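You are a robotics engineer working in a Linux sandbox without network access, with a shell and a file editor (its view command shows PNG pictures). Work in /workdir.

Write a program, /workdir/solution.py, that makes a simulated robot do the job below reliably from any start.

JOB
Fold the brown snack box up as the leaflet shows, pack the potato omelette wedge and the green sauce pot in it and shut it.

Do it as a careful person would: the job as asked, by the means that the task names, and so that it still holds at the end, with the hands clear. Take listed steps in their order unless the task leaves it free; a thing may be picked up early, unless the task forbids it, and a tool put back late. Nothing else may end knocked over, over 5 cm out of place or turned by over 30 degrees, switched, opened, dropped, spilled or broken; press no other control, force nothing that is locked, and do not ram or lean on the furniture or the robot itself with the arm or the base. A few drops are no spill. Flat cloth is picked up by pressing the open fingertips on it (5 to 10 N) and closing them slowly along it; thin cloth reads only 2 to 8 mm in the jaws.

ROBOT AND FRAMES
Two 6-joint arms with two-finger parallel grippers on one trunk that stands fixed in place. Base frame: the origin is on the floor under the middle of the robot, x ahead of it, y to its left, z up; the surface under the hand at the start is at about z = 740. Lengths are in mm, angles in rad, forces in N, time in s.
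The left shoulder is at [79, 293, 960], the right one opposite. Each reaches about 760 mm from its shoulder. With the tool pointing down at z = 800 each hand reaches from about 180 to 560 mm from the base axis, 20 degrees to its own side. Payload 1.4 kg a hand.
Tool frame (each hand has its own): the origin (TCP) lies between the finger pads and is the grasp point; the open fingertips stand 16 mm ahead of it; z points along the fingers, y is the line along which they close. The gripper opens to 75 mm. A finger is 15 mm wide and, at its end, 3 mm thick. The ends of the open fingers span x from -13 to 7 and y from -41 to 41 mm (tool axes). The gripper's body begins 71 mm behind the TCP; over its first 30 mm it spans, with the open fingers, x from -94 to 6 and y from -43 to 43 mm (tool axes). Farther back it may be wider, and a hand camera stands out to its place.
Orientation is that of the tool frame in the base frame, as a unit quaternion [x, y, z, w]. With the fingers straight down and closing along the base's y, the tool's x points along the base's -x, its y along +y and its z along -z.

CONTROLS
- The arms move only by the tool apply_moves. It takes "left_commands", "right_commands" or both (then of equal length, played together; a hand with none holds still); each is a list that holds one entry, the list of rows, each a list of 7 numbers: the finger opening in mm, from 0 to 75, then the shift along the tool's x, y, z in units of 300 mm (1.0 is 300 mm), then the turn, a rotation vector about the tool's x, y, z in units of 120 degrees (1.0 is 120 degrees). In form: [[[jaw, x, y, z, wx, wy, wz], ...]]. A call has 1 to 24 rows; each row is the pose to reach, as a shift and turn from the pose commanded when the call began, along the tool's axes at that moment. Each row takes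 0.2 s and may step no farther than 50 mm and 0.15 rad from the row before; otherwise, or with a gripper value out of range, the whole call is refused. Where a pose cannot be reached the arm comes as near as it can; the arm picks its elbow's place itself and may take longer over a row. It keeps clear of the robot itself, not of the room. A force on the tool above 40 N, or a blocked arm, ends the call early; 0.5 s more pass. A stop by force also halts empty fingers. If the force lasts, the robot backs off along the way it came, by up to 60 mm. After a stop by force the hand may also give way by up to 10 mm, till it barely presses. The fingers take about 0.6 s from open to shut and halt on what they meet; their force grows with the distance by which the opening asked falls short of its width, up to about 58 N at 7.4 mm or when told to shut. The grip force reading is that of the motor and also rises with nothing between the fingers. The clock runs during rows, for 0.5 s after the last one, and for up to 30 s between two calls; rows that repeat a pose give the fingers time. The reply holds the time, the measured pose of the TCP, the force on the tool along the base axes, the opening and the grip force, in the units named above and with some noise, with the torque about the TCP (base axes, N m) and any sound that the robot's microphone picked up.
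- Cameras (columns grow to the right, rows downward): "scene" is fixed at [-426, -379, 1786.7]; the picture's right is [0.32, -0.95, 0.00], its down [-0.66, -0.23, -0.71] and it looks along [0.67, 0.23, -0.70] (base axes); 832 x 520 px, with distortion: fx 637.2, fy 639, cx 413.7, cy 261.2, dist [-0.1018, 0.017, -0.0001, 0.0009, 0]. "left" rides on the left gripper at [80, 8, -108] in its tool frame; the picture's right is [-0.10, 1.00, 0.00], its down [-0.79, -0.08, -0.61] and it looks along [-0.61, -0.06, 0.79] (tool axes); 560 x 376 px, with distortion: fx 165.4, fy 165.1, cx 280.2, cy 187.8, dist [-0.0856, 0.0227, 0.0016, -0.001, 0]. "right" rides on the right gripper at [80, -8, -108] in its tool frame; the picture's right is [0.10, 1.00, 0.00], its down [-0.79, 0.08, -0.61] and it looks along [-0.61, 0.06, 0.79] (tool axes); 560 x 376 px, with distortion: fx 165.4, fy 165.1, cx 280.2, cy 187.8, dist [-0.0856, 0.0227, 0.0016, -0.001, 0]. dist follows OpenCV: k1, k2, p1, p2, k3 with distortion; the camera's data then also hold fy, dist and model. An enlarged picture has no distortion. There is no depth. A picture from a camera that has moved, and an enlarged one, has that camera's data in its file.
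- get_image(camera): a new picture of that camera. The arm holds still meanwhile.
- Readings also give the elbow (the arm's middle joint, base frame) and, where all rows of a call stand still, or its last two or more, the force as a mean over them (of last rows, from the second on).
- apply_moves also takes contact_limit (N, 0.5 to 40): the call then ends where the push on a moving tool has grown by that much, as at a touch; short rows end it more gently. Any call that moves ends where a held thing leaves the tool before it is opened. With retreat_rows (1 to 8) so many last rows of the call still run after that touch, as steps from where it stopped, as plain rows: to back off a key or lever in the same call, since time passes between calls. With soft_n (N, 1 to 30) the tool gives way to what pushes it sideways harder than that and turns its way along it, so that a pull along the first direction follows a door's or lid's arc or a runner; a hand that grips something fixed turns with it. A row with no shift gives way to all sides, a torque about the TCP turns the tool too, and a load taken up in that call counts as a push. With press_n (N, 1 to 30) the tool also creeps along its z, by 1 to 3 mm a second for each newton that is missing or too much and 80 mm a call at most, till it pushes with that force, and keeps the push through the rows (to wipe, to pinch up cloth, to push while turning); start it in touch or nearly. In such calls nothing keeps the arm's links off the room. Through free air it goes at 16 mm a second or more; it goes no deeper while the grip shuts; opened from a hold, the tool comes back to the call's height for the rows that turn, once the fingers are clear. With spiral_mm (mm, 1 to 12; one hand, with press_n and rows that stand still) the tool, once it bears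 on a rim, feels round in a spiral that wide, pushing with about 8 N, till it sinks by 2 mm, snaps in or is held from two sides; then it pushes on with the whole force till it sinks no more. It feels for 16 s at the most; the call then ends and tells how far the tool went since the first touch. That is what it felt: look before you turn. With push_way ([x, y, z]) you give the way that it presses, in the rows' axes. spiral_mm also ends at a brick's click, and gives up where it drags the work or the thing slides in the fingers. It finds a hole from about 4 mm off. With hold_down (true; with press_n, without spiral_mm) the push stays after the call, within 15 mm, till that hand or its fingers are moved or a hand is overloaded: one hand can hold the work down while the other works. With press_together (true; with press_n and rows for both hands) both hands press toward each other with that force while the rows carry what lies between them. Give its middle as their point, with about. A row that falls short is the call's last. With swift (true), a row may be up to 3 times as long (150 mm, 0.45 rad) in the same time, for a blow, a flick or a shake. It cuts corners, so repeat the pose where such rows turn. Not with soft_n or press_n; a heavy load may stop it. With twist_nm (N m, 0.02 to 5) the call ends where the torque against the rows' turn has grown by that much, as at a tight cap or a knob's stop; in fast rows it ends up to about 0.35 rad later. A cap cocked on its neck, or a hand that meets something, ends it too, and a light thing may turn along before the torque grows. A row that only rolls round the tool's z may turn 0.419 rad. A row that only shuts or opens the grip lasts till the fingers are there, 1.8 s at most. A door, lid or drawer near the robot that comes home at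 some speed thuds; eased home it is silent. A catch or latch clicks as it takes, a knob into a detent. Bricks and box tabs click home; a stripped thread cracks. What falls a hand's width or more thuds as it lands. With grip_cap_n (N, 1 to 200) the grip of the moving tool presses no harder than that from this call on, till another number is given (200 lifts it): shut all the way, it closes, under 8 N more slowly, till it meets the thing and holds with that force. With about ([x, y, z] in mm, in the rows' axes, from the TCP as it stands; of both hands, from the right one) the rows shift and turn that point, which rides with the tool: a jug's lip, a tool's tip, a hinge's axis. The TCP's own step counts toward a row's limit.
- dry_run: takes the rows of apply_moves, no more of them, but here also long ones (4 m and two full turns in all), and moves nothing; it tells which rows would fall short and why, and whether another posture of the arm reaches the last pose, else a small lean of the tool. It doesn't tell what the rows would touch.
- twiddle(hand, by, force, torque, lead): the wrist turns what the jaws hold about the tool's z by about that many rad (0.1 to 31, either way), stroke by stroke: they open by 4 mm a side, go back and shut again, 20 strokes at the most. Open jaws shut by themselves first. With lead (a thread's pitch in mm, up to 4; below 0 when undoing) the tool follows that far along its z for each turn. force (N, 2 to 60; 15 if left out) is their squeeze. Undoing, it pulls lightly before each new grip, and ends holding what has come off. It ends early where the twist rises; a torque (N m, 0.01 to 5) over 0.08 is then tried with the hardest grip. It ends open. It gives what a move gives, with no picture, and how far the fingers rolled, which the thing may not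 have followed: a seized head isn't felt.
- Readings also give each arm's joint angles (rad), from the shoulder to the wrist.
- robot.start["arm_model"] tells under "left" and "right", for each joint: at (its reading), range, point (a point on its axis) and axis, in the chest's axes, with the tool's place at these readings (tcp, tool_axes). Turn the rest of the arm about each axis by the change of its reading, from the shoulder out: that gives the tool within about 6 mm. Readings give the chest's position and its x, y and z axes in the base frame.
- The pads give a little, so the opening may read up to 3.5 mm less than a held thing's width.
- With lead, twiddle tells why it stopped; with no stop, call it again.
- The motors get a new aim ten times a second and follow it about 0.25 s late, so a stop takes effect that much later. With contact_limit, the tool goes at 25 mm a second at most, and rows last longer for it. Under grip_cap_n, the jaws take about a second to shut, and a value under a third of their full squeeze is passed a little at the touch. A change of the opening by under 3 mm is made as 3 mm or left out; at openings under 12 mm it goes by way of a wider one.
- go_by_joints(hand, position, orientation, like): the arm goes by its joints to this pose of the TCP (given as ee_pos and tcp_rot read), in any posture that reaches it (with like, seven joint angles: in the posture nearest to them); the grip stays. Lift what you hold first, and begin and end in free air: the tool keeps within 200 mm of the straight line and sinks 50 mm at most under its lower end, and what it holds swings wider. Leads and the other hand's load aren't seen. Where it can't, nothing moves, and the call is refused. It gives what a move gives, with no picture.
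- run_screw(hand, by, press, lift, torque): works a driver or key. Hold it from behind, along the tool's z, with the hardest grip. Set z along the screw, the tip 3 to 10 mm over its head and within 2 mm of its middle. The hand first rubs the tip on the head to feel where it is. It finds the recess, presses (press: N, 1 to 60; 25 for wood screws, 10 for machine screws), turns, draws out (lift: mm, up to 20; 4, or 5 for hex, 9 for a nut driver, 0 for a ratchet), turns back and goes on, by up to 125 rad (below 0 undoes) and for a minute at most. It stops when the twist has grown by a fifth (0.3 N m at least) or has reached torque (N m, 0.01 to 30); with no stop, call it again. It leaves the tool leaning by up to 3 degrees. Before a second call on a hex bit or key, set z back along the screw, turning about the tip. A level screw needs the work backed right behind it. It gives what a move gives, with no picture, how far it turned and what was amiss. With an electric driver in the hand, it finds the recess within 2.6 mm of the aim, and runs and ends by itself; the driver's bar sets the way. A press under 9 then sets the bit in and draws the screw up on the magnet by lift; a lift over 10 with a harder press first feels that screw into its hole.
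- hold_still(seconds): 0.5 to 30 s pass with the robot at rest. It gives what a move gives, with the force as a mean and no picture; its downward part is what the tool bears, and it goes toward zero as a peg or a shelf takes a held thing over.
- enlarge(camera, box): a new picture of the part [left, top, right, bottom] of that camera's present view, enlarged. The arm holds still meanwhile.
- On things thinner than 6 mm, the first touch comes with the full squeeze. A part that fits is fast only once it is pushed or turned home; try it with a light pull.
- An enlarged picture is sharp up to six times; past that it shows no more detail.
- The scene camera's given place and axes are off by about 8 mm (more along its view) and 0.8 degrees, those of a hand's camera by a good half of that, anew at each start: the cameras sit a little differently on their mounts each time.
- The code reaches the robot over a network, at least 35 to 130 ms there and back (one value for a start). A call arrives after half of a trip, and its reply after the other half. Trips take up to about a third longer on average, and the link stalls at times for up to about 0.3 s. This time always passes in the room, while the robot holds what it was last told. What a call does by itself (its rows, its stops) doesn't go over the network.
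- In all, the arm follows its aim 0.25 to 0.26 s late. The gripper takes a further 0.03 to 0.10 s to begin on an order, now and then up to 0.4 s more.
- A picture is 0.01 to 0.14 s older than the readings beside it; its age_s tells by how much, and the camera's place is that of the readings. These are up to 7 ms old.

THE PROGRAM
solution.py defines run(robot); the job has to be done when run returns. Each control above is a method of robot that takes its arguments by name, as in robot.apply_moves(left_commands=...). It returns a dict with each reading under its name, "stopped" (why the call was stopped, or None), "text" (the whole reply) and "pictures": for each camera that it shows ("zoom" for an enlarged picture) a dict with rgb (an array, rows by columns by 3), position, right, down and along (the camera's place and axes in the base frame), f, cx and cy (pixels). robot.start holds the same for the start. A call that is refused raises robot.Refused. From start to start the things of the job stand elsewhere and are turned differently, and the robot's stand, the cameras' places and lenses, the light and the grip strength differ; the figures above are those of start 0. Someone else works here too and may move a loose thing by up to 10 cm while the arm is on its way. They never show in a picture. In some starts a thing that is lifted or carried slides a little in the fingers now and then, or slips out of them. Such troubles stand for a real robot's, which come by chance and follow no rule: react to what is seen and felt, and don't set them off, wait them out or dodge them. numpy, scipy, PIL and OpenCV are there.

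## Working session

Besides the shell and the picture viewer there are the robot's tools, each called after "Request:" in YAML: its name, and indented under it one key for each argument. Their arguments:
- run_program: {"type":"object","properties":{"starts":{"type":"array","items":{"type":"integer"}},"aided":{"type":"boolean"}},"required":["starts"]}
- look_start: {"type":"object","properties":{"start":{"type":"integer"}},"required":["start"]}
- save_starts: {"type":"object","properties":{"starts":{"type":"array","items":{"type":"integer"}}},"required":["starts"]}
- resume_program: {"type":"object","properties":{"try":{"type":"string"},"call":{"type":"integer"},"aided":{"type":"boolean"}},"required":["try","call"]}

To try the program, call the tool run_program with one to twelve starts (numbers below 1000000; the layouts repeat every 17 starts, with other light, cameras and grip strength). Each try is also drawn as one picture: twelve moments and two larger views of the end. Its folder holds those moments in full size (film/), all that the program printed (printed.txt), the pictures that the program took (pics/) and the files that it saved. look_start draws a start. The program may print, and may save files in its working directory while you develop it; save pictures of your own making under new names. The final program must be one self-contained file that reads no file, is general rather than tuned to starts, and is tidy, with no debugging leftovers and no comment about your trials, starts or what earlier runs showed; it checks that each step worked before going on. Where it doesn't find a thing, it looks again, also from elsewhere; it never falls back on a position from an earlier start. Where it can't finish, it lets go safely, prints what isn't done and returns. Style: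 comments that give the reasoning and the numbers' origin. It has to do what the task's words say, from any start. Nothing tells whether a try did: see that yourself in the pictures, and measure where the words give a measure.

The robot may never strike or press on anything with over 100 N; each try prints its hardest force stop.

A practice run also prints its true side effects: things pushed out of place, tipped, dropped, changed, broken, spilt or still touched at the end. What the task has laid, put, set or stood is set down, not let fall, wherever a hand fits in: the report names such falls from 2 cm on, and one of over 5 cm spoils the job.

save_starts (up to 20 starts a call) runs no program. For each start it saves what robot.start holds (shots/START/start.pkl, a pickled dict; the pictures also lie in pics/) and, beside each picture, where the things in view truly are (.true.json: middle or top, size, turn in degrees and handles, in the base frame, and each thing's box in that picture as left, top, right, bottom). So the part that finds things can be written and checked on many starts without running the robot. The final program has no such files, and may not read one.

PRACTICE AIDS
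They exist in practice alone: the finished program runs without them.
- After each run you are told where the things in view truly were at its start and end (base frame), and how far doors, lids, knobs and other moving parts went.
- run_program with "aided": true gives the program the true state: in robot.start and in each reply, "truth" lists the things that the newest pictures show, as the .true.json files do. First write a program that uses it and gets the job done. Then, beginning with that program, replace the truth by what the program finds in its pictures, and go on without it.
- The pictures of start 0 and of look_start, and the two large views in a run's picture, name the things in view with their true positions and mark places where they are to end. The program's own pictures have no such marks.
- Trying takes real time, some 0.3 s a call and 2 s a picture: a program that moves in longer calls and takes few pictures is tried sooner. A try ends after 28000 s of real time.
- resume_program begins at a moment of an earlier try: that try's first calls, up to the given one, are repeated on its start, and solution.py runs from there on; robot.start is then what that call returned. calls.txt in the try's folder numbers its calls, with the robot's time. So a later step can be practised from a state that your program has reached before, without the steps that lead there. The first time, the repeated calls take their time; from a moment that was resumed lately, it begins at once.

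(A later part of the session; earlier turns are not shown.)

```bash
cd /workdir/dev; cat steps.py aid.py cal.py e17.py mk.sh sim.py
```

```text
GRID=grid((0,12,24,36,46))
def level(leans=(0,15,28,40),rolls=24):
    """orientations with both fingertips at one height"""
    return np.array([axes(-UP,[math.cos(r),math.sin(r),0])@rv([0,rad(l),0]) for l in sorted({*leans,*(-l for l in leans)}) for r in np.arange(rolls)*2*np.pi/rolls])
LEVEL=level()
def lean(R): return np.degrees(np.arccos(np.clip(-R[...,2,2],-1,1)))
def shift(T,d):
    T=T.copy(); T[...,:3,3]+=d; return T
def low(R,jaw=0):
    """how far the lowest corner of the fingertips lies under their middle"""
    return 5.5*abs(R[...,2,0])+(jaw/2+1.5)*abs(R[...,2,1])
def outline(T,jaw):
    z=np.arange(0,62,2.); t=np.interp(z,[0,30,72],[2,7,23]); x0=-np.interp(z,[0,45,62],[5,45,65]); one=np.ones_like(z)
    X=np.concatenate([np.c_[x,s*(jaw/2+w),-z] for s in(1,-1) for x,w in((6*one,t),(x0,t*.6),(6*one,0*t),(x0,0*t))])
    return X@np.swapaxes(T[...,:3,:3],-1,-2)+T[...,None,:3,3]
def to_touch(T,jaw,name,F,d):
    """slide the hands T along d till the fingers just touch the panel's outer face or its edge; also how far up the finger that is"""
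    X=app(inv(F),outline(T,jaw)); d=F[:3,:3].T@d; lo,hi=BOUNDS[name]; t=-X[...,2]/d[2]; Q=X[...,:2]+t[...,None]*d[:2]
    t=np.where(((Q>lo-1)&(Q<hi+1)).all(-1),t,-99); far=t.max(-1)
    return shift(T,np.where(far>-99,far,0)[...,None]*(F[:3,:3]@d)),t.argmax(-1)%31*2.
def crease(n):
    """frame on a crease of the flat blank, x across the panel; and the panel's width"""
    _,p,d,poly=PANELS[n]; mid=np.mean(poly,0); p=mid+np.dot(p-mid,d)*np.array(d)
    return pose([*p,0],axes(UP,[*d,0])),((poly-p)@d).max()
class Folder(Planner):
    def way(s,v): return s.B[:3,:3]@np.asarray(v,float)
    def clear(s,h):
        if gap(s.arm[h].des,s.home(h))[0]>1: s.travel(h,s.home(h))
    def holds(s,spots):
        P=np.array([[x,y,CARD] for x,y in spots]); R=np.tile(LEVEL,(len(P),1,1)); P=np.repeat(P,len(LEVEL),0); P[:,2]+=low(R)
        T=s.B@poses(P,R); return np.stack([shift(T,UP*75),T],1)
    def press(s,h,T,force=14,jaw=60):
        s.travel(h,shift(T,UP*75),jaw); s.go({h:[shift(T,UP*8),shift(T,UP*4),T]+[(T,jaw,-UP*force*k) for k in(.3,.6,1)]})
    def release(s,h,up=75):
        a=s.arm[h]; s.go({h:[a.des,shift(a.des,UP*8),shift(a.des,UP*up)]},hold=0)
    def drag(s,h,goal):
        T=s.holds([(0,0),(0,-30),(0,30)]); T=np.concatenate([T,(goal@inv(s.B)@T)[:,1:]],1)
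        i,m=s.choose(h,T[:,:2],75,cost=lean(T[:,0])*.1-4*np.minimum(s.margin(h,T[:,1:],75,B=s.B@pose(UP*999)),0),)
        s.press(h,T[i,1],14,75); F=unit(T[i,2,:3,3]-T[i,1,:3,3])*5-UP*14
        s.go({h:[(T[i,1],75,F),(T[i,2],75,F),(T[i,2],75,F),(T[i,2],75,-UP*10)]},step=12,turn=.05); s.release(h)
    def pinch_paths(s,n,top,tilt):
        C,L=crease(n); out=[]
        for y in(0,-25,25):
            for flip in(1,-1):
                R=rv([0,rad(tilt),0])@axes(-UP,[0,flip,0]); T=pose([L+3.5-37.5,y,.8],R)
                out.append([shift(T,UP*75),T]+[about([L-66,y,0],[0,-rad(k),0])@T for k in(top/2,top+3)])
        return s.B@C@np.array(out)
    def pinch(s,h,n,tilt=2.3):
        a=s.arm[h]; C,L=crease(n); C=s.B@C
        for top in(40,34,28,22):
            T=s.pinch_paths(n,top,tilt); i,m=s.choose(h,T,75,cost=np.repeat([0,1,1],2),touch=(n,))
            if m>-4: break
        T=T[i,1]; s.press(h,T,17,75); a.jaw=44; s.go({h:[(T,44,-UP*17)]},hold=4,grip_cap_n=7); w=a.opening
        T=shift(T,C[:3,0]*(C[:3,0]@(a.true()-T)[:3,3])); p=T[:3,3]-C[:3,0]*w/2
        s.go({h:[(about(p,-C[:3,1]*rad(k))@T,44,-UP*np.interp(k,[8,25],[17,12])) for k in(*range(1,9),10,12,*np.arange(top+3,13,-3)[::-1])]},hold=3); print(w,end=' '); show(s,h,s.B,'lifted'); ok=a.opening>48
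        T=a.des; a.jaw=min(a.opening+7,75); s.go({h:[(T,None,-UP*8),(T,None,-UP*3),T,shift(T,UP*6),shift(T,UP*50)]},grip_cap_n=200,hold=0)
        return ok,w
    def pair(s,h,T,jaw,cost,angs,touch,H,hjaw=50,what='',htouch=()):
        """a stroke for the hand h and a hold for the other that leave each other the most room"""
        o=s.other(h); best=None; m=s.margin(h,T,jaw,angs=angs,touch=touch,rival=None); score=np.minimum(m,15)+4*np.minimum(m,0)-cost
        mh=np.min([s.margin(o.name,H,hjaw,rival=None,touch=htouch)]+[s.margin(o.name,H[:,1:],hjaw,angs=[k],rival=None,touch=htouch) for k in angs[1:]],0); sh=np.minimum(mh,15)+4*np.minimum(mh,0)-lean(H[:,0])*.1
        J=np.argsort(-sh)[:250]; Y=spheres(o,H[J,-1],hjaw)[2]
        for i in np.argsort(-score)[:25]:
            c=apart(spheres(s.arm[h],T[i],jaw)[2][:,None],Y).min(0)
            v=score[i]+sh[J]+.5*np.minimum(c,25)+4*np.minimum(c,0); j=v.argmax()
            if best is None or v[j]>best[0]: best=v[j],i,J[j],(m[i],mh[J[j]],c[j])
        _,i,j,m=best; f=lambda T:f"z{(s.B[:3,:3].T@T[:3,2]).round(1).tolist()} x{(s.B[:3,:3].T@T[:3,0]).round(1).tolist()} p{app(inv(s.B),T[:3,3]).round()}"
        print(what,h,f(T[i,-1]),'hold',f(H[j,-1]),np.round(m),{k:round(v[0]) for k,v in s.margin(h,T[i:i+1],jaw,angs=angs,touch=touch,rival=None,parts=True).items() if v[0]<15})
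        return i,H[j,1]
    def flat_pose(s,n,y,R,k):
        C,L=crease(n); u=np.array([cosd(k),0,sind(k)]); bite=np.interp(k,[15,55,90],[8,10,15]); P=np.array([0,y,.8])+L*u-bite*(UP if k<80 else u)
        P=app(C,P)+0*R[...,0]; P[...,2]=np.maximum(P[...,2],2+low(R)); d=C[:3,:3]@([1,0,0] if k<115 else [sind(k),0,-cosd(k)])
        return s.B@to_touch(poses(P,R),0,n,frames({n:k})[n],d)[0],s.way(d)
    def sweep(s,h,W,force,parts=4):
        T,d=W[0][:2]; s.travel(h,shift(T,UP*75+d*12),0); s.go({h:[shift(T,d*12+UP*6),shift(T,d*12),T]},step=10,hold=0)
        for part in np.array_split(np.arange(len(W)),parts):
            s.go({h:[(W[i][0],W[i][2] if len(W[i])>2 else 0,-force(i/len(W))*W[i][1]) for i in part]},hold=0); show(s,h,s.B)
    def fold(s,h,n,y,spots,peak=159,wait=7):
        o=s.other(h).name; k0=s.ang[n]; d=crease(n)[0][:3,0]
        R=GRID; X=outline(poses(np.zeros(3),R),0); adv=lambda lo,hi:np.where((X[...,2]>lo-low(R)[:,None])&(X[...,2]<hi-low(R)[:,None]),-X@d,-99).max(1)
        over=adv(-1,16)-adv(-1,4); R=R[over<2.6]; over=over[over<2.6]
        K=[k0,k0,50,90,125,peak]; T=np.stack([s.flat_pose(n,y,R,k)[0] for k in K],1); T[:,0]=shift(T[:,0],UP*60+s.way(d*15))
        i,H=s.pair(h,T,0,lean(R)*.05+over*2,[{n:k} for k in K],(n,),s.holds(spots),what=n)
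        s.clear(h); s.press(o,H,16,50); K=[k0,*np.arange(peak,k0+3,-7)[::-1]]; W=[s.flat_pose(n,y,R[i],k) for k in K]
        s.sweep(h,W,lambda t:1+3*t,2); s.r.hold_still(seconds=wait)
        back=[T for (T,_),k in zip(W,K) if k>65][::-2]
        s.go({h:back+[shift(back[-1],s.way(d*8)+UP*70)]},hold=0); s.release(o); print(angs(s.o))
    def ear_pose(s,n,R,k):
        F=frames({'wall'+n[3]:88,n:k})[n]; sx=1 if n=='ear+' else -1; P=app(F,[sx*105,59.6+42,0])+0*R[...,0]; d=unit(-F[:3,2]*[1,1,0])
        T,up=to_touch(poses(P,R),0,n,F,d); return s.B@T,s.way(d),up
    def ear(s,h,n,peak=150):
        o=s.other(h).name; k0=s.ang[n]; K=[k0,k0,30,70,110,peak]; R=GRID; Q=[s.ear_pose(n,R,k) for k in K]; w='wall'+n[3]; sx=1 if n=='ear+' else -1
        T=np.stack([q[0] for q in Q],1); T[:,0]=shift(T[:,0],UP*60+Q[0][1]*12); up=np.array([q[2] for q in Q]).T
        G=np.array([rv([0,sx*rad(2),0])@axes(-UP,[0,f,0])@rv([0,rad(l),0]) for f in(1,-1) for l in(0,15,-15,28,-28,40,-40)])
        H=s.B@np.concatenate([poses(np.c_[0*G[:,0,0]+sx*81,0*G[:,0,0]+y,CARD+low(G)],G) for y in(-42,-25)]); H=np.stack([shift(H,UP*75),H],1)
        i,H=s.pair(h,T,0,lean(R)*.05+up.mean(1)*.1,[{n:k,w:88} for k in K],(n,),H,36,what=n,htouch=(w,)); print(up[i])
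        s.clear(h); s.travel(o,shift(H,UP*75-s.way([sx*5,0,0])),40); s.go({o:[shift(H,UP*20-s.way([sx*3,0,0])),shift(H,UP*4)]},hold=0)
        s.go({o:[(shift(H,UP*4),10),(H,3),(H,0,-UP*4),(H,0,-UP*10)]},hold=3); show(s,o,s.B,'grip'); s.ang[w]=88
        K=[k0,*np.arange(peak,k0+3,-10)[::-1]]; W=[s.ear_pose(n,R[i],k)[:2] for k in K]
        s.sweep(h,W,lambda t:1.5,3); s.r.hold_still(seconds=8)
        back=[T for (T,_),k in zip(W,K) if k>60][::-2]
        s.go({h:back+[shift(back[-1],UP*70)]},hold=0); s.clear(h); s.go({o:[H,(H,30),(H,30),shift(H,UP*80)]},hold=0); print(angs(s.o))
    def front_path(s,flip,side):
        """the rear fingertip leads the inner wall up, over and down"""
        f0,g0=s.ang['front'],s.ang['top']+s.ang['inner']; g1=max(g0+10,40); out=[]
        for f,g in [(f,np.interp(f,[f0,84],[g0,g1])) for f in np.linspace(f0,84,max(2,round((84-f0)/6)))]+[(np.interp(g,[55,90,135,170],[84,76,76,82]),g) for g in np.arange(g1+9,172,9)]:
            ang={'front':f,'top':min(g/4,20),'inner':g-min(g/4,20)}; F=frames(ang)['inner']; P=app(F,[0,129+np.interp(f+g,[20,100],[48,42]),0]); n=-F[:3,2]
            tilt=np.interp(f+g,[60,120,170],[48,40,0]); jaw=np.interp(P[2],[45,95],[0,52]) if g<=g1 else 52 if f+g<180 else app(F,[0,129,0])[1]+11-P[1]; jaw=0 if jaw<12 else jaw
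            R=rv([-rad(tilt),0,0])@axes(-UP,[flip,0,0])@rv([0,rad(side),0]); c=R[:,1]*np.sign(R[1,1])
            if f+g<50: n=unit([0,1,-(f+g)/50]); P[2]=max(P[2]-np.interp(f+g,[20,50],[10,0]),3+low(R))
            T=to_touch(pose(P+c*jaw/2,R),jaw,'inner',F,n)[0] if f+g<180 else pose(P+c*jaw/2+UP*low(R),R)
            out.append((T,n,jaw,ang))
        return out
    def front(s,h):
        o=s.other(h).name; alts=[s.front_path(flip,side) for flip in(1,-1) for side in(0,10,-10,20,-20)]; pick=np.linspace(0,len(alts[0])-1,8).round().astype(int)
        T=s.B@np.array([[A[k][0] for k in pick] for A in alts]); A=alts[0]
        ears=lambda k:{e:max(s.ang[e],k['front']) for e in('ear+','ear-')}
        i,H=s.pair(h,T,np.array([A[k][2] for k in pick]),np.tile([0,2,2,5,5],2),[{**A[k][3],**ears(A[k][3])} for k in pick],('front','top','inner','ear+','ear-'),s.holds([(x,y) for x in(0,-25,25) for y in(-25,-45)]),what='front')
        s.clear(h); s.press(o,H,18,50); W=[(s.B@T,s.way(n),jaw) for T,n,jaw,_ in alts[i]]
        T=W[0][0]; s.travel(h,shift(T,s.way([0,25,60])),0); s.go({h:[shift(T,s.way([0,25,6])),shift(T,s.way([0,25,0])),T]},step=10,hold=0); show(s,h,s.B,'under')
        for part in np.array_split(np.arange(len(W)),12):
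            s.go({h:[(W[i][0],W[i][2],-1*W[i][1]) for i in part]},hold=0); show(s,h,s.B)
        T=W[-1][0]; T=shift(T,s.way([0,59.5-app(inv(s.B),T[:3,3])[1],0]))
        s.go({h:[(T,12)]},hold=1); show(s,h,s.B,'closing')
        s.go({h:[(T,0)]},hold=6,grip_cap_n=25); show(s,h,s.B,'shut')
        s.release(o); s.clear(o); return T
def truth(o): return {t['name'].replace('brown snack box ','').replace('brown snack ',''):t for t in o.get('truth',[])}
SHORT={'right ear':'ear-','left ear':'ear+','right side wall':'wall-','left side wall':'wall+','front wall':'front','wall top':'top','inner wall':'inner','back wall':'back','lid':'lid','lid flap':'flap'}
def tang(o): return {SHORT[n]:t['now'] for n,t in truth(o).items() if n in SHORT and 'now' in t}
def angs(o):
    b=truth(o).get('box',{})
    return ' '.join(f"{n}={a:.0f}" for n,a in sorted(tang(o).items()) if abs(a)>.6)+' box %d %d %d %d t%d'%(*b.get('centre',[0]*3),b.get('yaw',0),b.get('tilt',0))
def boxT(o):
    b=truth(o)['box']; return pose([*b['centre'][:2],740],rv([0,0,np.radians(b['yaw']-180)]))
def show(g,h,B,tag=''):
    a=g.arm[h]; T=inv(B)@a.true(); D=inv(B)@a.des
    print(f"t{g.o.get('time',0):.0f}",tag,h[0],'p',T[:3,3].round(),'err',(T[:3,3]-D[:3,3]).round(),'jaw',round(a.opening),'G',round(a.grip),'|',angs(g.o),*[l for l in g.o['text'].split('\n') if 'sound' in l or 'click' in l])
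def setup(robot):
    k=min(CAL,key=lambda s:np.linalg.norm(np.array(CAL[s]['start']['right_ee_pos'])-robot.start['right_ee_pos'])) if 'START' not in globals() else START
    g=Folder(robot,CAL[k]['start']); g.setup()
    for h,a in g.arm.items(): a.cal=np.array(CAL[k][h]); a.des=a.true()
    if 'START' in globals(): g.o=robot.get_image(camera='scene')
    see(g); return g
def see(g):
    T=truth(g.o); g.B=boxT(g.o); g.ang.update(tang(g.o))
    if 'box' in T:
        P=[(t['pivot'],n) for n,t in T.items() if n in('left side wall','right side wall','front wall','back wall')]
        Q={'left side wall':(81,0),'right side wall':(-81,0),'front wall':(0,62),'back wall':(0,-62)}
        if len(P)>2: g.B[:2,3]=np.mean([np.array(p[:2])-g.B[:2,:2]@Q[n] for p,n in P]+[g.B[:2,3]],0)
    for n,k,r in(('green sauce pot','pot',28),('potato omelette wedge','wedge',40)):
        if n in T: g.things[k]=(np.array(T[n]['centre']),r)
    if 'leaflet' in T:
        t=T['leaflet']; L=pose([*t['centre'][:2],740],rv([0,0,rad(t['yaw'])]))
        if app(inv(L),g.B[:3,3])[1]>0: L=L@pose([0,0,0],rv([0,0,np.pi]))
        g.leaflet=L@pose([0,-96.5,0])
CAL={8: {'start': {'stopped': None, 'time': 0.0, 'left_ee_pos': [333.0, 516.8, 952.5], 'left_tcp_rot': [-0.002, 1.0, 0.008, 0.002], 'left_ft_force': [-1.5, 0.2, -0.2], 'left_moment': [0.01, 0.0, 0.02], 'left_opening': 75.0, 'left_gripper_force': 0.2, 'left_joint angles': [-0.595, 0.428, 0.0, 1.414, 1.29, 1.581, -0.592], 'left_elbow': [167.0, 372.0, 1200.0], 'right_ee_pos': [308.5, -119.9, 951.9], 'right_tcp_rot': [-0.004, 1.0, 0.001, -0.005], 'right_ft_force': [-0.4, -0.8, -0.5], 'right_moment': [0.01, -0.01, 0.01], 'right_opening': 75.0, 'right_gripper_force': 0.0, 'right_joint angles': [0.55, 0.284, 0.0, 1.613, 1.251, 1.564, 0.543], 'right_elbow': [140.0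, -251.0, 1213.1], 'chest position': [-0.0, 0.2, 960.1], 'chest axes': [[1.0, -0.0002, 0.0], [0.0002, 1.0, 0.0], [0.0, 0.0, 1.0]], 'pictures': {'scene': {'position': [266.2, 132.4, 1904.2], 'right': [-0.3817, -0.9243, 0.0], 'down': [-0.9033, 0.373, -0.2117], 'along': [0.1957, -0.0808, -0.9773], 'f': 516.4, 'cx': 413.7, 'cy': 261.2, 'fy': 517.9, 'dist': [-0.1018, 0.017, -0.0001, 0.0009, 0.0], 'model': 'radial', 'age_s': 0.093}, 'right': {'position': [230.2, -128.1, 1061.5], 'right': [-0.1038, 0.9946, 0.0033], 'down': [0.7929, 0.0807, 0.604], 'along': [0.6004, 0.0653, -0.797], 'f': 165.4, 'cx': 280.2, 'cy': 187.8, 'fy': 165.1, 'dist': [-0.0856, 0.0227, 0.0016, -0.001, 0.0], 'model': 'radial', 'age_s': 0.097}, 'left': {'position': [253.2, 522.6, 1060.3], 'right': [0.0942, 0.9955, 0.015], 'down': [0.7855, -0.0835, 0.6133], 'along': [0.6117, -0.0459, -0.7898], 'f': 165.4, 'cx': 280.2, 'cy': 187.8, 'fy': 165.1, 'dist': [-0.0856, 0.0227, 0.0016, -0.001, 0.0], 'model': 'radial', 'age_s': 0.114}}, 'arm_model': {'left': {'at': [-0.59533, 0.42673, 0.0, 1.41319, 1.29015, 1.58144, -0.59149], 'range': [[-2.58309, 3.01942], [-1.53589, 2.05949], [0.0, 0.0], [0.03491, 3.05433], [-1.53589, 1.53589], [0.03491, 3.10669], [-2.05949, 2.05949]], 'point': [[60.0, 300.0, -40.9], [76.6, 311.2, 0.0], [76.6, 311.2, 0.0], [167.1, 372.5, 240.3], [375.8, 513.9, 233.0], [409.2, 536.5, 159.4], [376.6, 514.9, 123.7]], 'axis': [[0.0, 0.0, -1.0], [-0.5608, 0.8279, 0.0], [0.0, 0.0, 0.0], [-0.5608, 0.8279, 0.0], [-0.5608, 0.8279, 0.0], [0.8279, 0.5608, 0.0113], [-0.0034, -0.0152, 0.9999]], 'slides': [False, False, False, False, False, False, False], 'tcp': [333.0, 516.7, -7.4], 'tool_axes': [[-1.0, -0.004, -0.0034], [-0.004, 0.9999, 0.0152], [0.0034, 0.0152, -0.9999]]}, 'right': {'at': [0.54995, 0.28431, 0.0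, 1.61251, 1.25227, 1.56382, 0.54245], 'range': [[-2.58309, 3.01942], [-1.53589, 2.05949], [0.0, 0.0], [0.03491, 3.05433], [-1.53589, 1.53589], [0.03491, 3.10669], [-2.05949, 2.05949]], 'point': [[60.0, -300.0, -40.9], [77.0, -289.5, 0.0], [77.0, -289.5, 0.0], [140.2, -250.8, 253.4], [354.4, -119.5, 231.8], [387.6, -99.2, 157.5], [353.6, -119.7, 122.5]], 'axis': [[0.0, 0.0, 1.0], [-0.5226, 0.8526, 0.0], [0.0, 0.0, 0.0], [-0.5226, 0.8526, 0.0], [-0.5226, 0.8526, 0.0], [-0.8526, -0.5226, 0.0074], [-0.01, 0.0021, -0.9999]], 'slides': [False, False, False, False, False, False, False], 'tcp': [308.3, -119.8, -8.1], 'tool_axes': [[-0.9999, -0.0074, 0.01], [-0.0073, 1.0, 0.0021], [-0.01, 0.0021, -0.9999]]}}}, 'yaw': -0.003528522976136273, 'left': [-0.0012, 0.011, -0.0069, 0.0162, 0.008, 0.0236, -3.9566, -0.9028, 0.593, 0.0065, 0.0035, 0.0036, 3.8342, -3.5457, -3.5978, 0.0023, -0.0056, 0.0], 'right': [0.006, 0.0008, 0.0006, -0.0579, 0.0044, 0.0031, 0.503, 0.8317, 8.5754, 0.0015, -0.0028, -0.0023, -9.2816, -1.5576, -1.3655, 0.0028, 0.0027, 0.0]}, 16: {'start': {'stopped': None, 'time': 0.0, 'left_ee_pos': [250.7, 477.7, 999.0], 'left_tcp_rot': [-0.003, 1.0, 0.006, 0.0], 'left_ft_force': [0.2, 0.3, 0.8], 'left_moment': [-0.01, 0.01, -0.02], 'left_opening': 74.9, 'left_gripper_force': 0.0, 'left_joint angles': [-0.644, 0.08, 0.0, 1.667, 1.388, 1.58, -0.639], 'left_elbow': [93.0, 324.9, 1223.1], 'right_ee_pos': [344.9, -504.0, 951.9], 'right_tcp_rot': [0.002, 1.0, -0.009, 0.002], 'right_ft_force': [0.0, 0.0, 0.1], 'right_moment': [-0.01, 0.0, 0.02], 'right_opening': 74.9, 'right_gripper_force': 0.0, 'right_joint angles': [-0.55, 0.438, 0.0, 1.4, 1.292, 1.583, -0.548], 'right_elbow': [172.1, -368.7, 1198.8], 'chest position': [-0.0, -0.0, 959.9], 'chest axes': [[1.0, 0.0, 0.0], [0.0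, 1.0, 0.0], [0.0, 0.0, 1.0]], 'pictures': {'scene': {'position': [132.0, 141.5, 1835.1], 'right': [-0.5763, -0.8172, 0.0], 'down': [-0.7652, 0.5396, -0.3511], 'along': [0.287, -0.2024, -0.9363], 'f': 637.2, 'cx': 413.7, 'cy': 261.2, 'fy': 639.0, 'dist': [-0.1018, 0.017, -0.0001, 0.0009, 0.0], 'model': 'radial', 'age_s': 0.092}, 'right': {'position': [264.3, -510.1, 1060.2], 'right': [-0.0929, 0.9955, -0.017], 'down': [0.7853, 0.0837, 0.6135], 'along': [0.6122, 0.0437, -0.7896], 'f': 165.4, 'cx': 280.2, 'cy': 187.8, 'fy': 165.1, 'dist': [-0.0856, 0.0227, 0.0016, -0.001, 0.0], 'model': 'radial', 'age_s': 0.121}, 'left': {'position': [170.7, 483.7, 1107.1], 'right': [0.0943, 0.9955, 0.012], 'down': [0.7874, -0.082, 0.6109], 'along': [0.6092, -0.0481, -0.7916], 'f': 165.4, 'cx': 280.2, 'cy': 187.8, 'fy': 165.1, 'dist': [-0.0856, 0.0227, 0.0016, -0.001, 0.0], 'model': 'radial', 'age_s': 0.091}}, 'arm_model': {'left': {'at': [-0.6435, 0.07976, 0.0, 1.66696, 1.38823, 1.5804, -0.63879], 'range': [[-2.58309, 3.01942], [-1.53589, 2.05949], [0.0, 0.0], [0.03491, 3.05433], [-1.53589, 1.53589], [0.03491, 3.10669], [-2.05949, 2.05949]], 'point': [[60.0, 300.0, -40.9], [76.0, 312.0, 0.0], [76.0, 312.0, 0.0], [92.9, 324.6, 263.2], [294.2, 475.6, 279.3], [326.2, 499.6, 205.6], [294.6, 476.4, 170.1]], 'axis': [[0.0, 0.0, -1.0], [-0.6, 0.8, 0.0], [0.0, 0.0, 0.0], [-0.6, 0.8, 0.0], [-0.6, 0.8, 0.0], [0.8, 0.6, 0.0067], [0.0004, -0.0116, 0.9999]], 'slides': [False, False, False, False, False, False, False], 'tcp': [250.6, 477.7, 39.1], 'tool_axes': [[-1.0, -0.0047, 0.0003], [-0.0047, 0.9999, 0.0116], [-0.0004, 0.0116, -0.9999]]}, 'right': {'at': [-0.55048, 0.4379, 0.0, 1.39958, 1.29207, 1.58371, -0.54716], 'range': [[-2.58309, 3.01942], [-1.53589, 2.05949], [0.0, 0.0], [0.03491, 3.05433], [-1.53589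, 1.53589], [0.03491, 3.10669], [-2.05949, 2.05949]], 'point': [[60.0, -300.0, -40.9], [77.1, -310.4, 0.0], [77.1, -310.4, 0.0], [172.5, -369.0, 239.1], [387.4, -500.9, 232.4], [421.8, -522.0, 158.9], [388.2, -502.0, 123.1]], 'axis': [[0.0, 0.0, 1.0], [0.523, 0.8523, 0.0], [0.0, 0.0, 0.0], [0.523, 0.8523, 0.0], [0.523, 0.8523, 0.0], [-0.8522, 0.523, -0.012], [0.0034, -0.0173, -0.9998]], 'slides': [False, False, False, False, False, False, False], 'tcp': [344.7, -504.1, -8.0], 'tool_axes': [[-1.0, 0.0033, -0.0035], [0.0033, 0.9998, -0.0173], [0.0034, -0.0173, -0.9998]]}}}, 'yaw': 0.004384133969986471, 'left': [-0.0045, 0.0033, 0.0022, 0.0061, -0.0015, -0.0259, 3.4079, -4.4466, -1.193, 0.0019, 0.0018, 0.0006, 4.092, -4.4151, -1.8271, 0.0035, -0.0003, 0.0], 'right': [0.0054, 0.0063, 0.0036, 0.0115, 0.012, -0.0555, 3.2045, 5.9437, -0.1801, -0.0043, 0.0027, -0.0001, 9.4104, 3.2747, -2.5643, -0.0004, -0.0018, 0.0]}, 4: {'start': {'stopped': None, 'time': 0.0, 'left_ee_pos': [324.2, 74.6, 952.5], 'left_tcp_rot': [0.003, 1.0, -0.005, 0.001], 'left_ft_force': [0.3, 0.0, -0.3], 'left_moment': [0.02, 0.02, 0.0], 'left_opening': 75.0, 'left_gripper_force': 0.1, 'left_joint angles': [0.628, 0.421, 0.0, 1.422, 1.292, 1.564, 0.623], 'left_elbow': [164.2, 225.0, 1201.1], 'right_ee_pos': [317.3, -234.6, 951.4], 'right_tcp_rot': [-0.001, 1.0, 0.004, 0.003], 'right_ft_force': [0.1, -0.3, -0.5], 'right_moment': [0.01, 0.02, 0.02], 'right_opening': 75.0, 'right_gripper_force': 0.0, 'right_joint angles': [0.211, 0.138, 0.0, 1.791, 1.206, 1.566, 0.209], 'right_elbow': [115.2, -288.0, 1220.9], 'chest position': [-0.1, -0.0, 960.0], 'chest axes': [[1.0, 0.0, 0.0], [0.0, 1.0, 0.0], [0.0, 0.0, 1.0]], 'pictures': {'scene': {'position': [420.5, 172.3, 1718.8], 'right': [-0.9998, -0.0184, 0.0], 'down':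 [-0.0177, 0.9585, -0.2846], 'along': [0.0052, -0.2846, -0.9586], 'f': 466.6, 'cx': 413.7, 'cy': 261.2, 'fy': 467.9, 'dist': [-0.1018, 0.017, -0.0001, 0.0009, 0.0], 'model': 'radial', 'age_s': 0.06}, 'right': {'position': [236.6, -242.8, 1059.5], 'right': [-0.0993, 0.995, 0.0069], 'down': [0.783, 0.0739, 0.6176], 'along': [0.614, 0.0668, -0.7865], 'f': 165.4, 'cx': 280.2, 'cy': 187.8, 'fy': 165.1, 'dist': [-0.0856, 0.0227, 0.0016, -0.001, 0.0], 'model': 'radial', 'age_s': 0.018}, 'left': {'position': [244.1, 84.1, 1060.2], 'right': [0.1019, 0.9948, -0.01], 'down': [0.7855, -0.0743, 0.6144], 'along': [0.6105, -0.0705, -0.7889], 'f': 165.4, 'cx': 280.2, 'cy': 187.8, 'fy': 165.1, 'dist': [-0.0856, 0.0227, 0.0016, -0.001, 0.0], 'model': 'radial', 'age_s': 0.022}}, 'arm_model': {'left': {'at': [0.62832, 0.42132, 0.0, 1.42175, 1.29119, 1.56312, 0.62308], 'range': [[-2.58309, 3.01942], [-1.53589, 2.05949], [0.0, 0.0], [0.03491, 3.05433], [-1.53589, 1.53589], [0.03491, 3.10669], [-2.05949, 2.05949]], 'point': [[60.0, 300.0, -40.9], [76.2, 288.2, 0.0], [76.2, 288.2, 0.0], [163.5, 224.8, 240.9], [367.5, 76.6, 232.9], [399.9, 53.1, 159.2], [368.0, 75.9, 123.6]], 'axis': [[0.0, 0.0, -1.0], [0.5877, 0.8091, 0.0], [0.0, 0.0, 0.0], [0.5877, 0.8091, 0.0], [0.5877, 0.8091, 0.0], [0.809, -0.5877, 0.0075], [-0.0015, 0.0107, 0.9999]], 'slides': [False, False, False, False, False, False, False], 'tcp': [324.2, 74.8, -7.5], 'tool_axes': [[-1.0, 0.0051, -0.0016], [0.0051, 0.9999, -0.0106], [0.0015, -0.0107, -0.9999]]}, 'right': {'at': [0.21084, 0.13788, 0.0, 1.79018, 1.20672, 1.56504, 0.20979], 'range': [[-2.58309, 3.01942], [-1.53589, 2.05949], [0.0, 0.0], [0.03491, 3.05433], [-1.53589, 1.53589], [0.03491, 3.10669], [-2.05949, 2.05949]], 'point': [[60.0, -300.0, -40.9], [79.6, -295.8, 0.0], [79.6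, -295.8, 0.0], [115.0, -288.2, 261.5], [360.0, -235.8, 232.0], [399.1, -227.4, 158.3], [360.7, -235.4, 122.7]], 'axis': [[0.0, 0.0, 1.0], [-0.2093, 0.9779, 0.0], [0.0, 0.0, 0.0], [-0.2093, 0.9779, 0.0], [-0.2093, 0.9779, 0.0], [-0.9778, -0.2093, -0.0069], [0.0056, 0.007, -1.0]], 'slides': [False, False, False, False, False, False, False], 'tcp': [317.4, -234.6, -8.5], 'tool_axes': [[-1.0, -0.001, -0.0056], [-0.0011, 1.0, 0.007], [0.0056, 0.007, -1.0]]}}}, 'yaw': 0.006349601486627711, 'left': [0.0031, 0.0084, -0.003, -0.0285, 0.0078, -0.0013, -3.068, -0.1171, -4.0472, 0.0065, -0.0017, -0.0002, -3.0397, -3.7418, 0.2984, -0.0019, 0.0025, 0.0], 'right': [-0.0112, 0.0058, 0.0035, 0.0346, -0.0211, -0.0869, -1.6756, -0.4766, 3.5102, 0.0027, 0.0036, 0.0018, 12.5592, 2.8009, -3.1475, 0.0017, -0.0014, 0.0]}}
START=16
PRE={'wall+':90,'wall-':90,'ear+':90,'ear-':90,'front':90,'top':54,'inner':126,'flap':17,'B':pose([394,-63,740],rv([0,0,rad(-20)]))}
def run(robot):
    g=setup(robot); h='right'; a=g.arm[h]; l=g.arm['left']; l.jaw=0
    L=g.B@pose([-36,59.7,30],axes(-UP,[-1,0,0])@rv([0,rad(-33),0])); print(L[:3,2])
    if gap(l.des,L)[0]>80: g.travel('left',L)
    H=g.holds([(0,-150),(25,-150)]); i,m=g.choose(h,H,50,cost=lean(H[:,0])*.1); g.press(h,H[i,1],14,50)
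    g.sync('left'); g.go({'left':[(l.des,14),(l.des,14)]},grip_cap_n=200); g.go({'left':[(L,14)]},step=8,turn=.06); g.go({'left':[(L,0)]},hold=5,grip_cap_n=25); g.release(h); see(g); show(g,'left',g.B,'moved')
    R=np.array([rv([rad(b),0,0])@rv([0,rad(c),0])@axes(-UP,[0,f,0]) for b in(10,20,30) for c in(0,10,20,30,-10,-20) for f in(1,-1)])
    T=g.B@poses(np.array([64,58,67]),R)
    P=np.stack([shift(T,UP*40),T],1); i,m=g.choose(h,P,0,cost=lean(R)*.1,touch=('front','top','inner','ear+','ear-','wall+'),what='ridge'); T=T[i]
    g.travel(h,shift(T,UP*40),0); g.go({h:[shift(T,UP*8),shift(T,UP*3),T]}); show(g,h,g.B,'touch')
    g.go({'left':[(l.des,0)]},hold=4,grip_cap_n=4); show(g,'left',g.B,'light')
    for F in(4,8,12,16,20,24,28,32):
        g.go({h:[(T,0,-UP*F)]},hold=3); show(g,h,g.B,f'F{F}')
    g.go({h:[(T,0,-UP*20)]},hold=1); g.go({'left':[(l.des,9)]},hold=4,grip_cap_n=200); show(g,'left',g.B,'loose')
    for F in(24,28,32):
        g.go({h:[(T,0,-UP*F)]},hold=3); show(g,h,g.B,f'F{F}')
    g.go({'left':[(l.des,0)]},hold=5,grip_cap_n=25); show(g,'left',g.B,'tight')
    g.release(h,40); show(g,h,g.B,'up')
    g.go({'left':[(l.des,40),(l.des,40),(l.des,40),shift(l.des,UP*60)]},hold=4,grip_cap_n=200); show(g,'left',g.B,'off')
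#!/bin/bash
cat core.py plan.py steps.py aid.py cal.py "$@" > ../solution.py
# kinematic stand-in for the robot: checks that the code runs
import sys,json,time
exec(open('../solution.py').read())
class Fake:
    def __init__(s,k):
        s.start=pickle.load(open(f'../shots/{k}/start.pkl','rb')); T={}
        for c in('scene','left','right'):
            for t in json.load(open(f'../shots/{k}/pics/000_{c}.true.json'))['things']: T[t['name']]=t
        s.start['truth']=list(T.values()); s.o=dict(s.start); s.a={h:Arm(h,s.start) for h in HANDS}; s.n=0
    def apply_moves(s,**kw):
        s.n+=1; s.o=dict(s.o,stopped=None,text='')
        for h in HANDS:
            if h+'_commands' in kw:
                r=kw[h+'_commands'][0][-1]; a=s.a[h]; T=pose(s.o[h+'_ee_pos'],quat(s.o[h+'_tcp_rot']))@pose(np.array(r[1:4])*300,rv(np.array(r[4:])*rad(120)))
                from scipy.spatial.transform import Rotation
                s.o[h+'_ee_pos']=T[:3,3].tolist(); s.o[h+'_tcp_rot']=Rotation.from_matrix(T[:3,:3]).as_quat().tolist(); s.o[h+'_opening']=r[0]
                s.o[h+'_joint angles']=np.insert(solve(a,T@pose([0,0,16]))[0],2,0).tolist()
        return s.o
    class Refused(Exception): pass
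    def go_by_joints(s,**k): return s.o
    def hold_still(s,**k): return s.o
    def get_image(s,**k): return s.o
_see=see; STATE=dict(globals().get('PRE',{}))
def see(g):
    _see(g); g.ang.update({k:v for k,v in STATE.items() if k!='B'}); g.B=STATE.get('B',g.B)
def hook(name,f):
    old=getattr(Folder,name)
    def new(s,*a,**k):
        r=old(s,*a,**k); f(*a); return True,60
    setattr(Folder,name,new)
hook('drag',lambda h,B:STATE.update(B=B)); hook('pinch',lambda h,n,*a:STATE.update({n:14})); hook('fold',lambda h,n,*a:STATE.update({n:88})); hook('ear',lambda h,n:STATE.update({n:70})); hook('front',lambda h:STATE.update({'ear+':90,'ear-':90,'front':90,'top':90,'inner':90}))
def show(*a): pass
def angs(o): return ''
t=time.time(); r=Fake(int(sys.argv[1])); run(r); print('calls',r.n,'cpu',round(time.time()-t))
```

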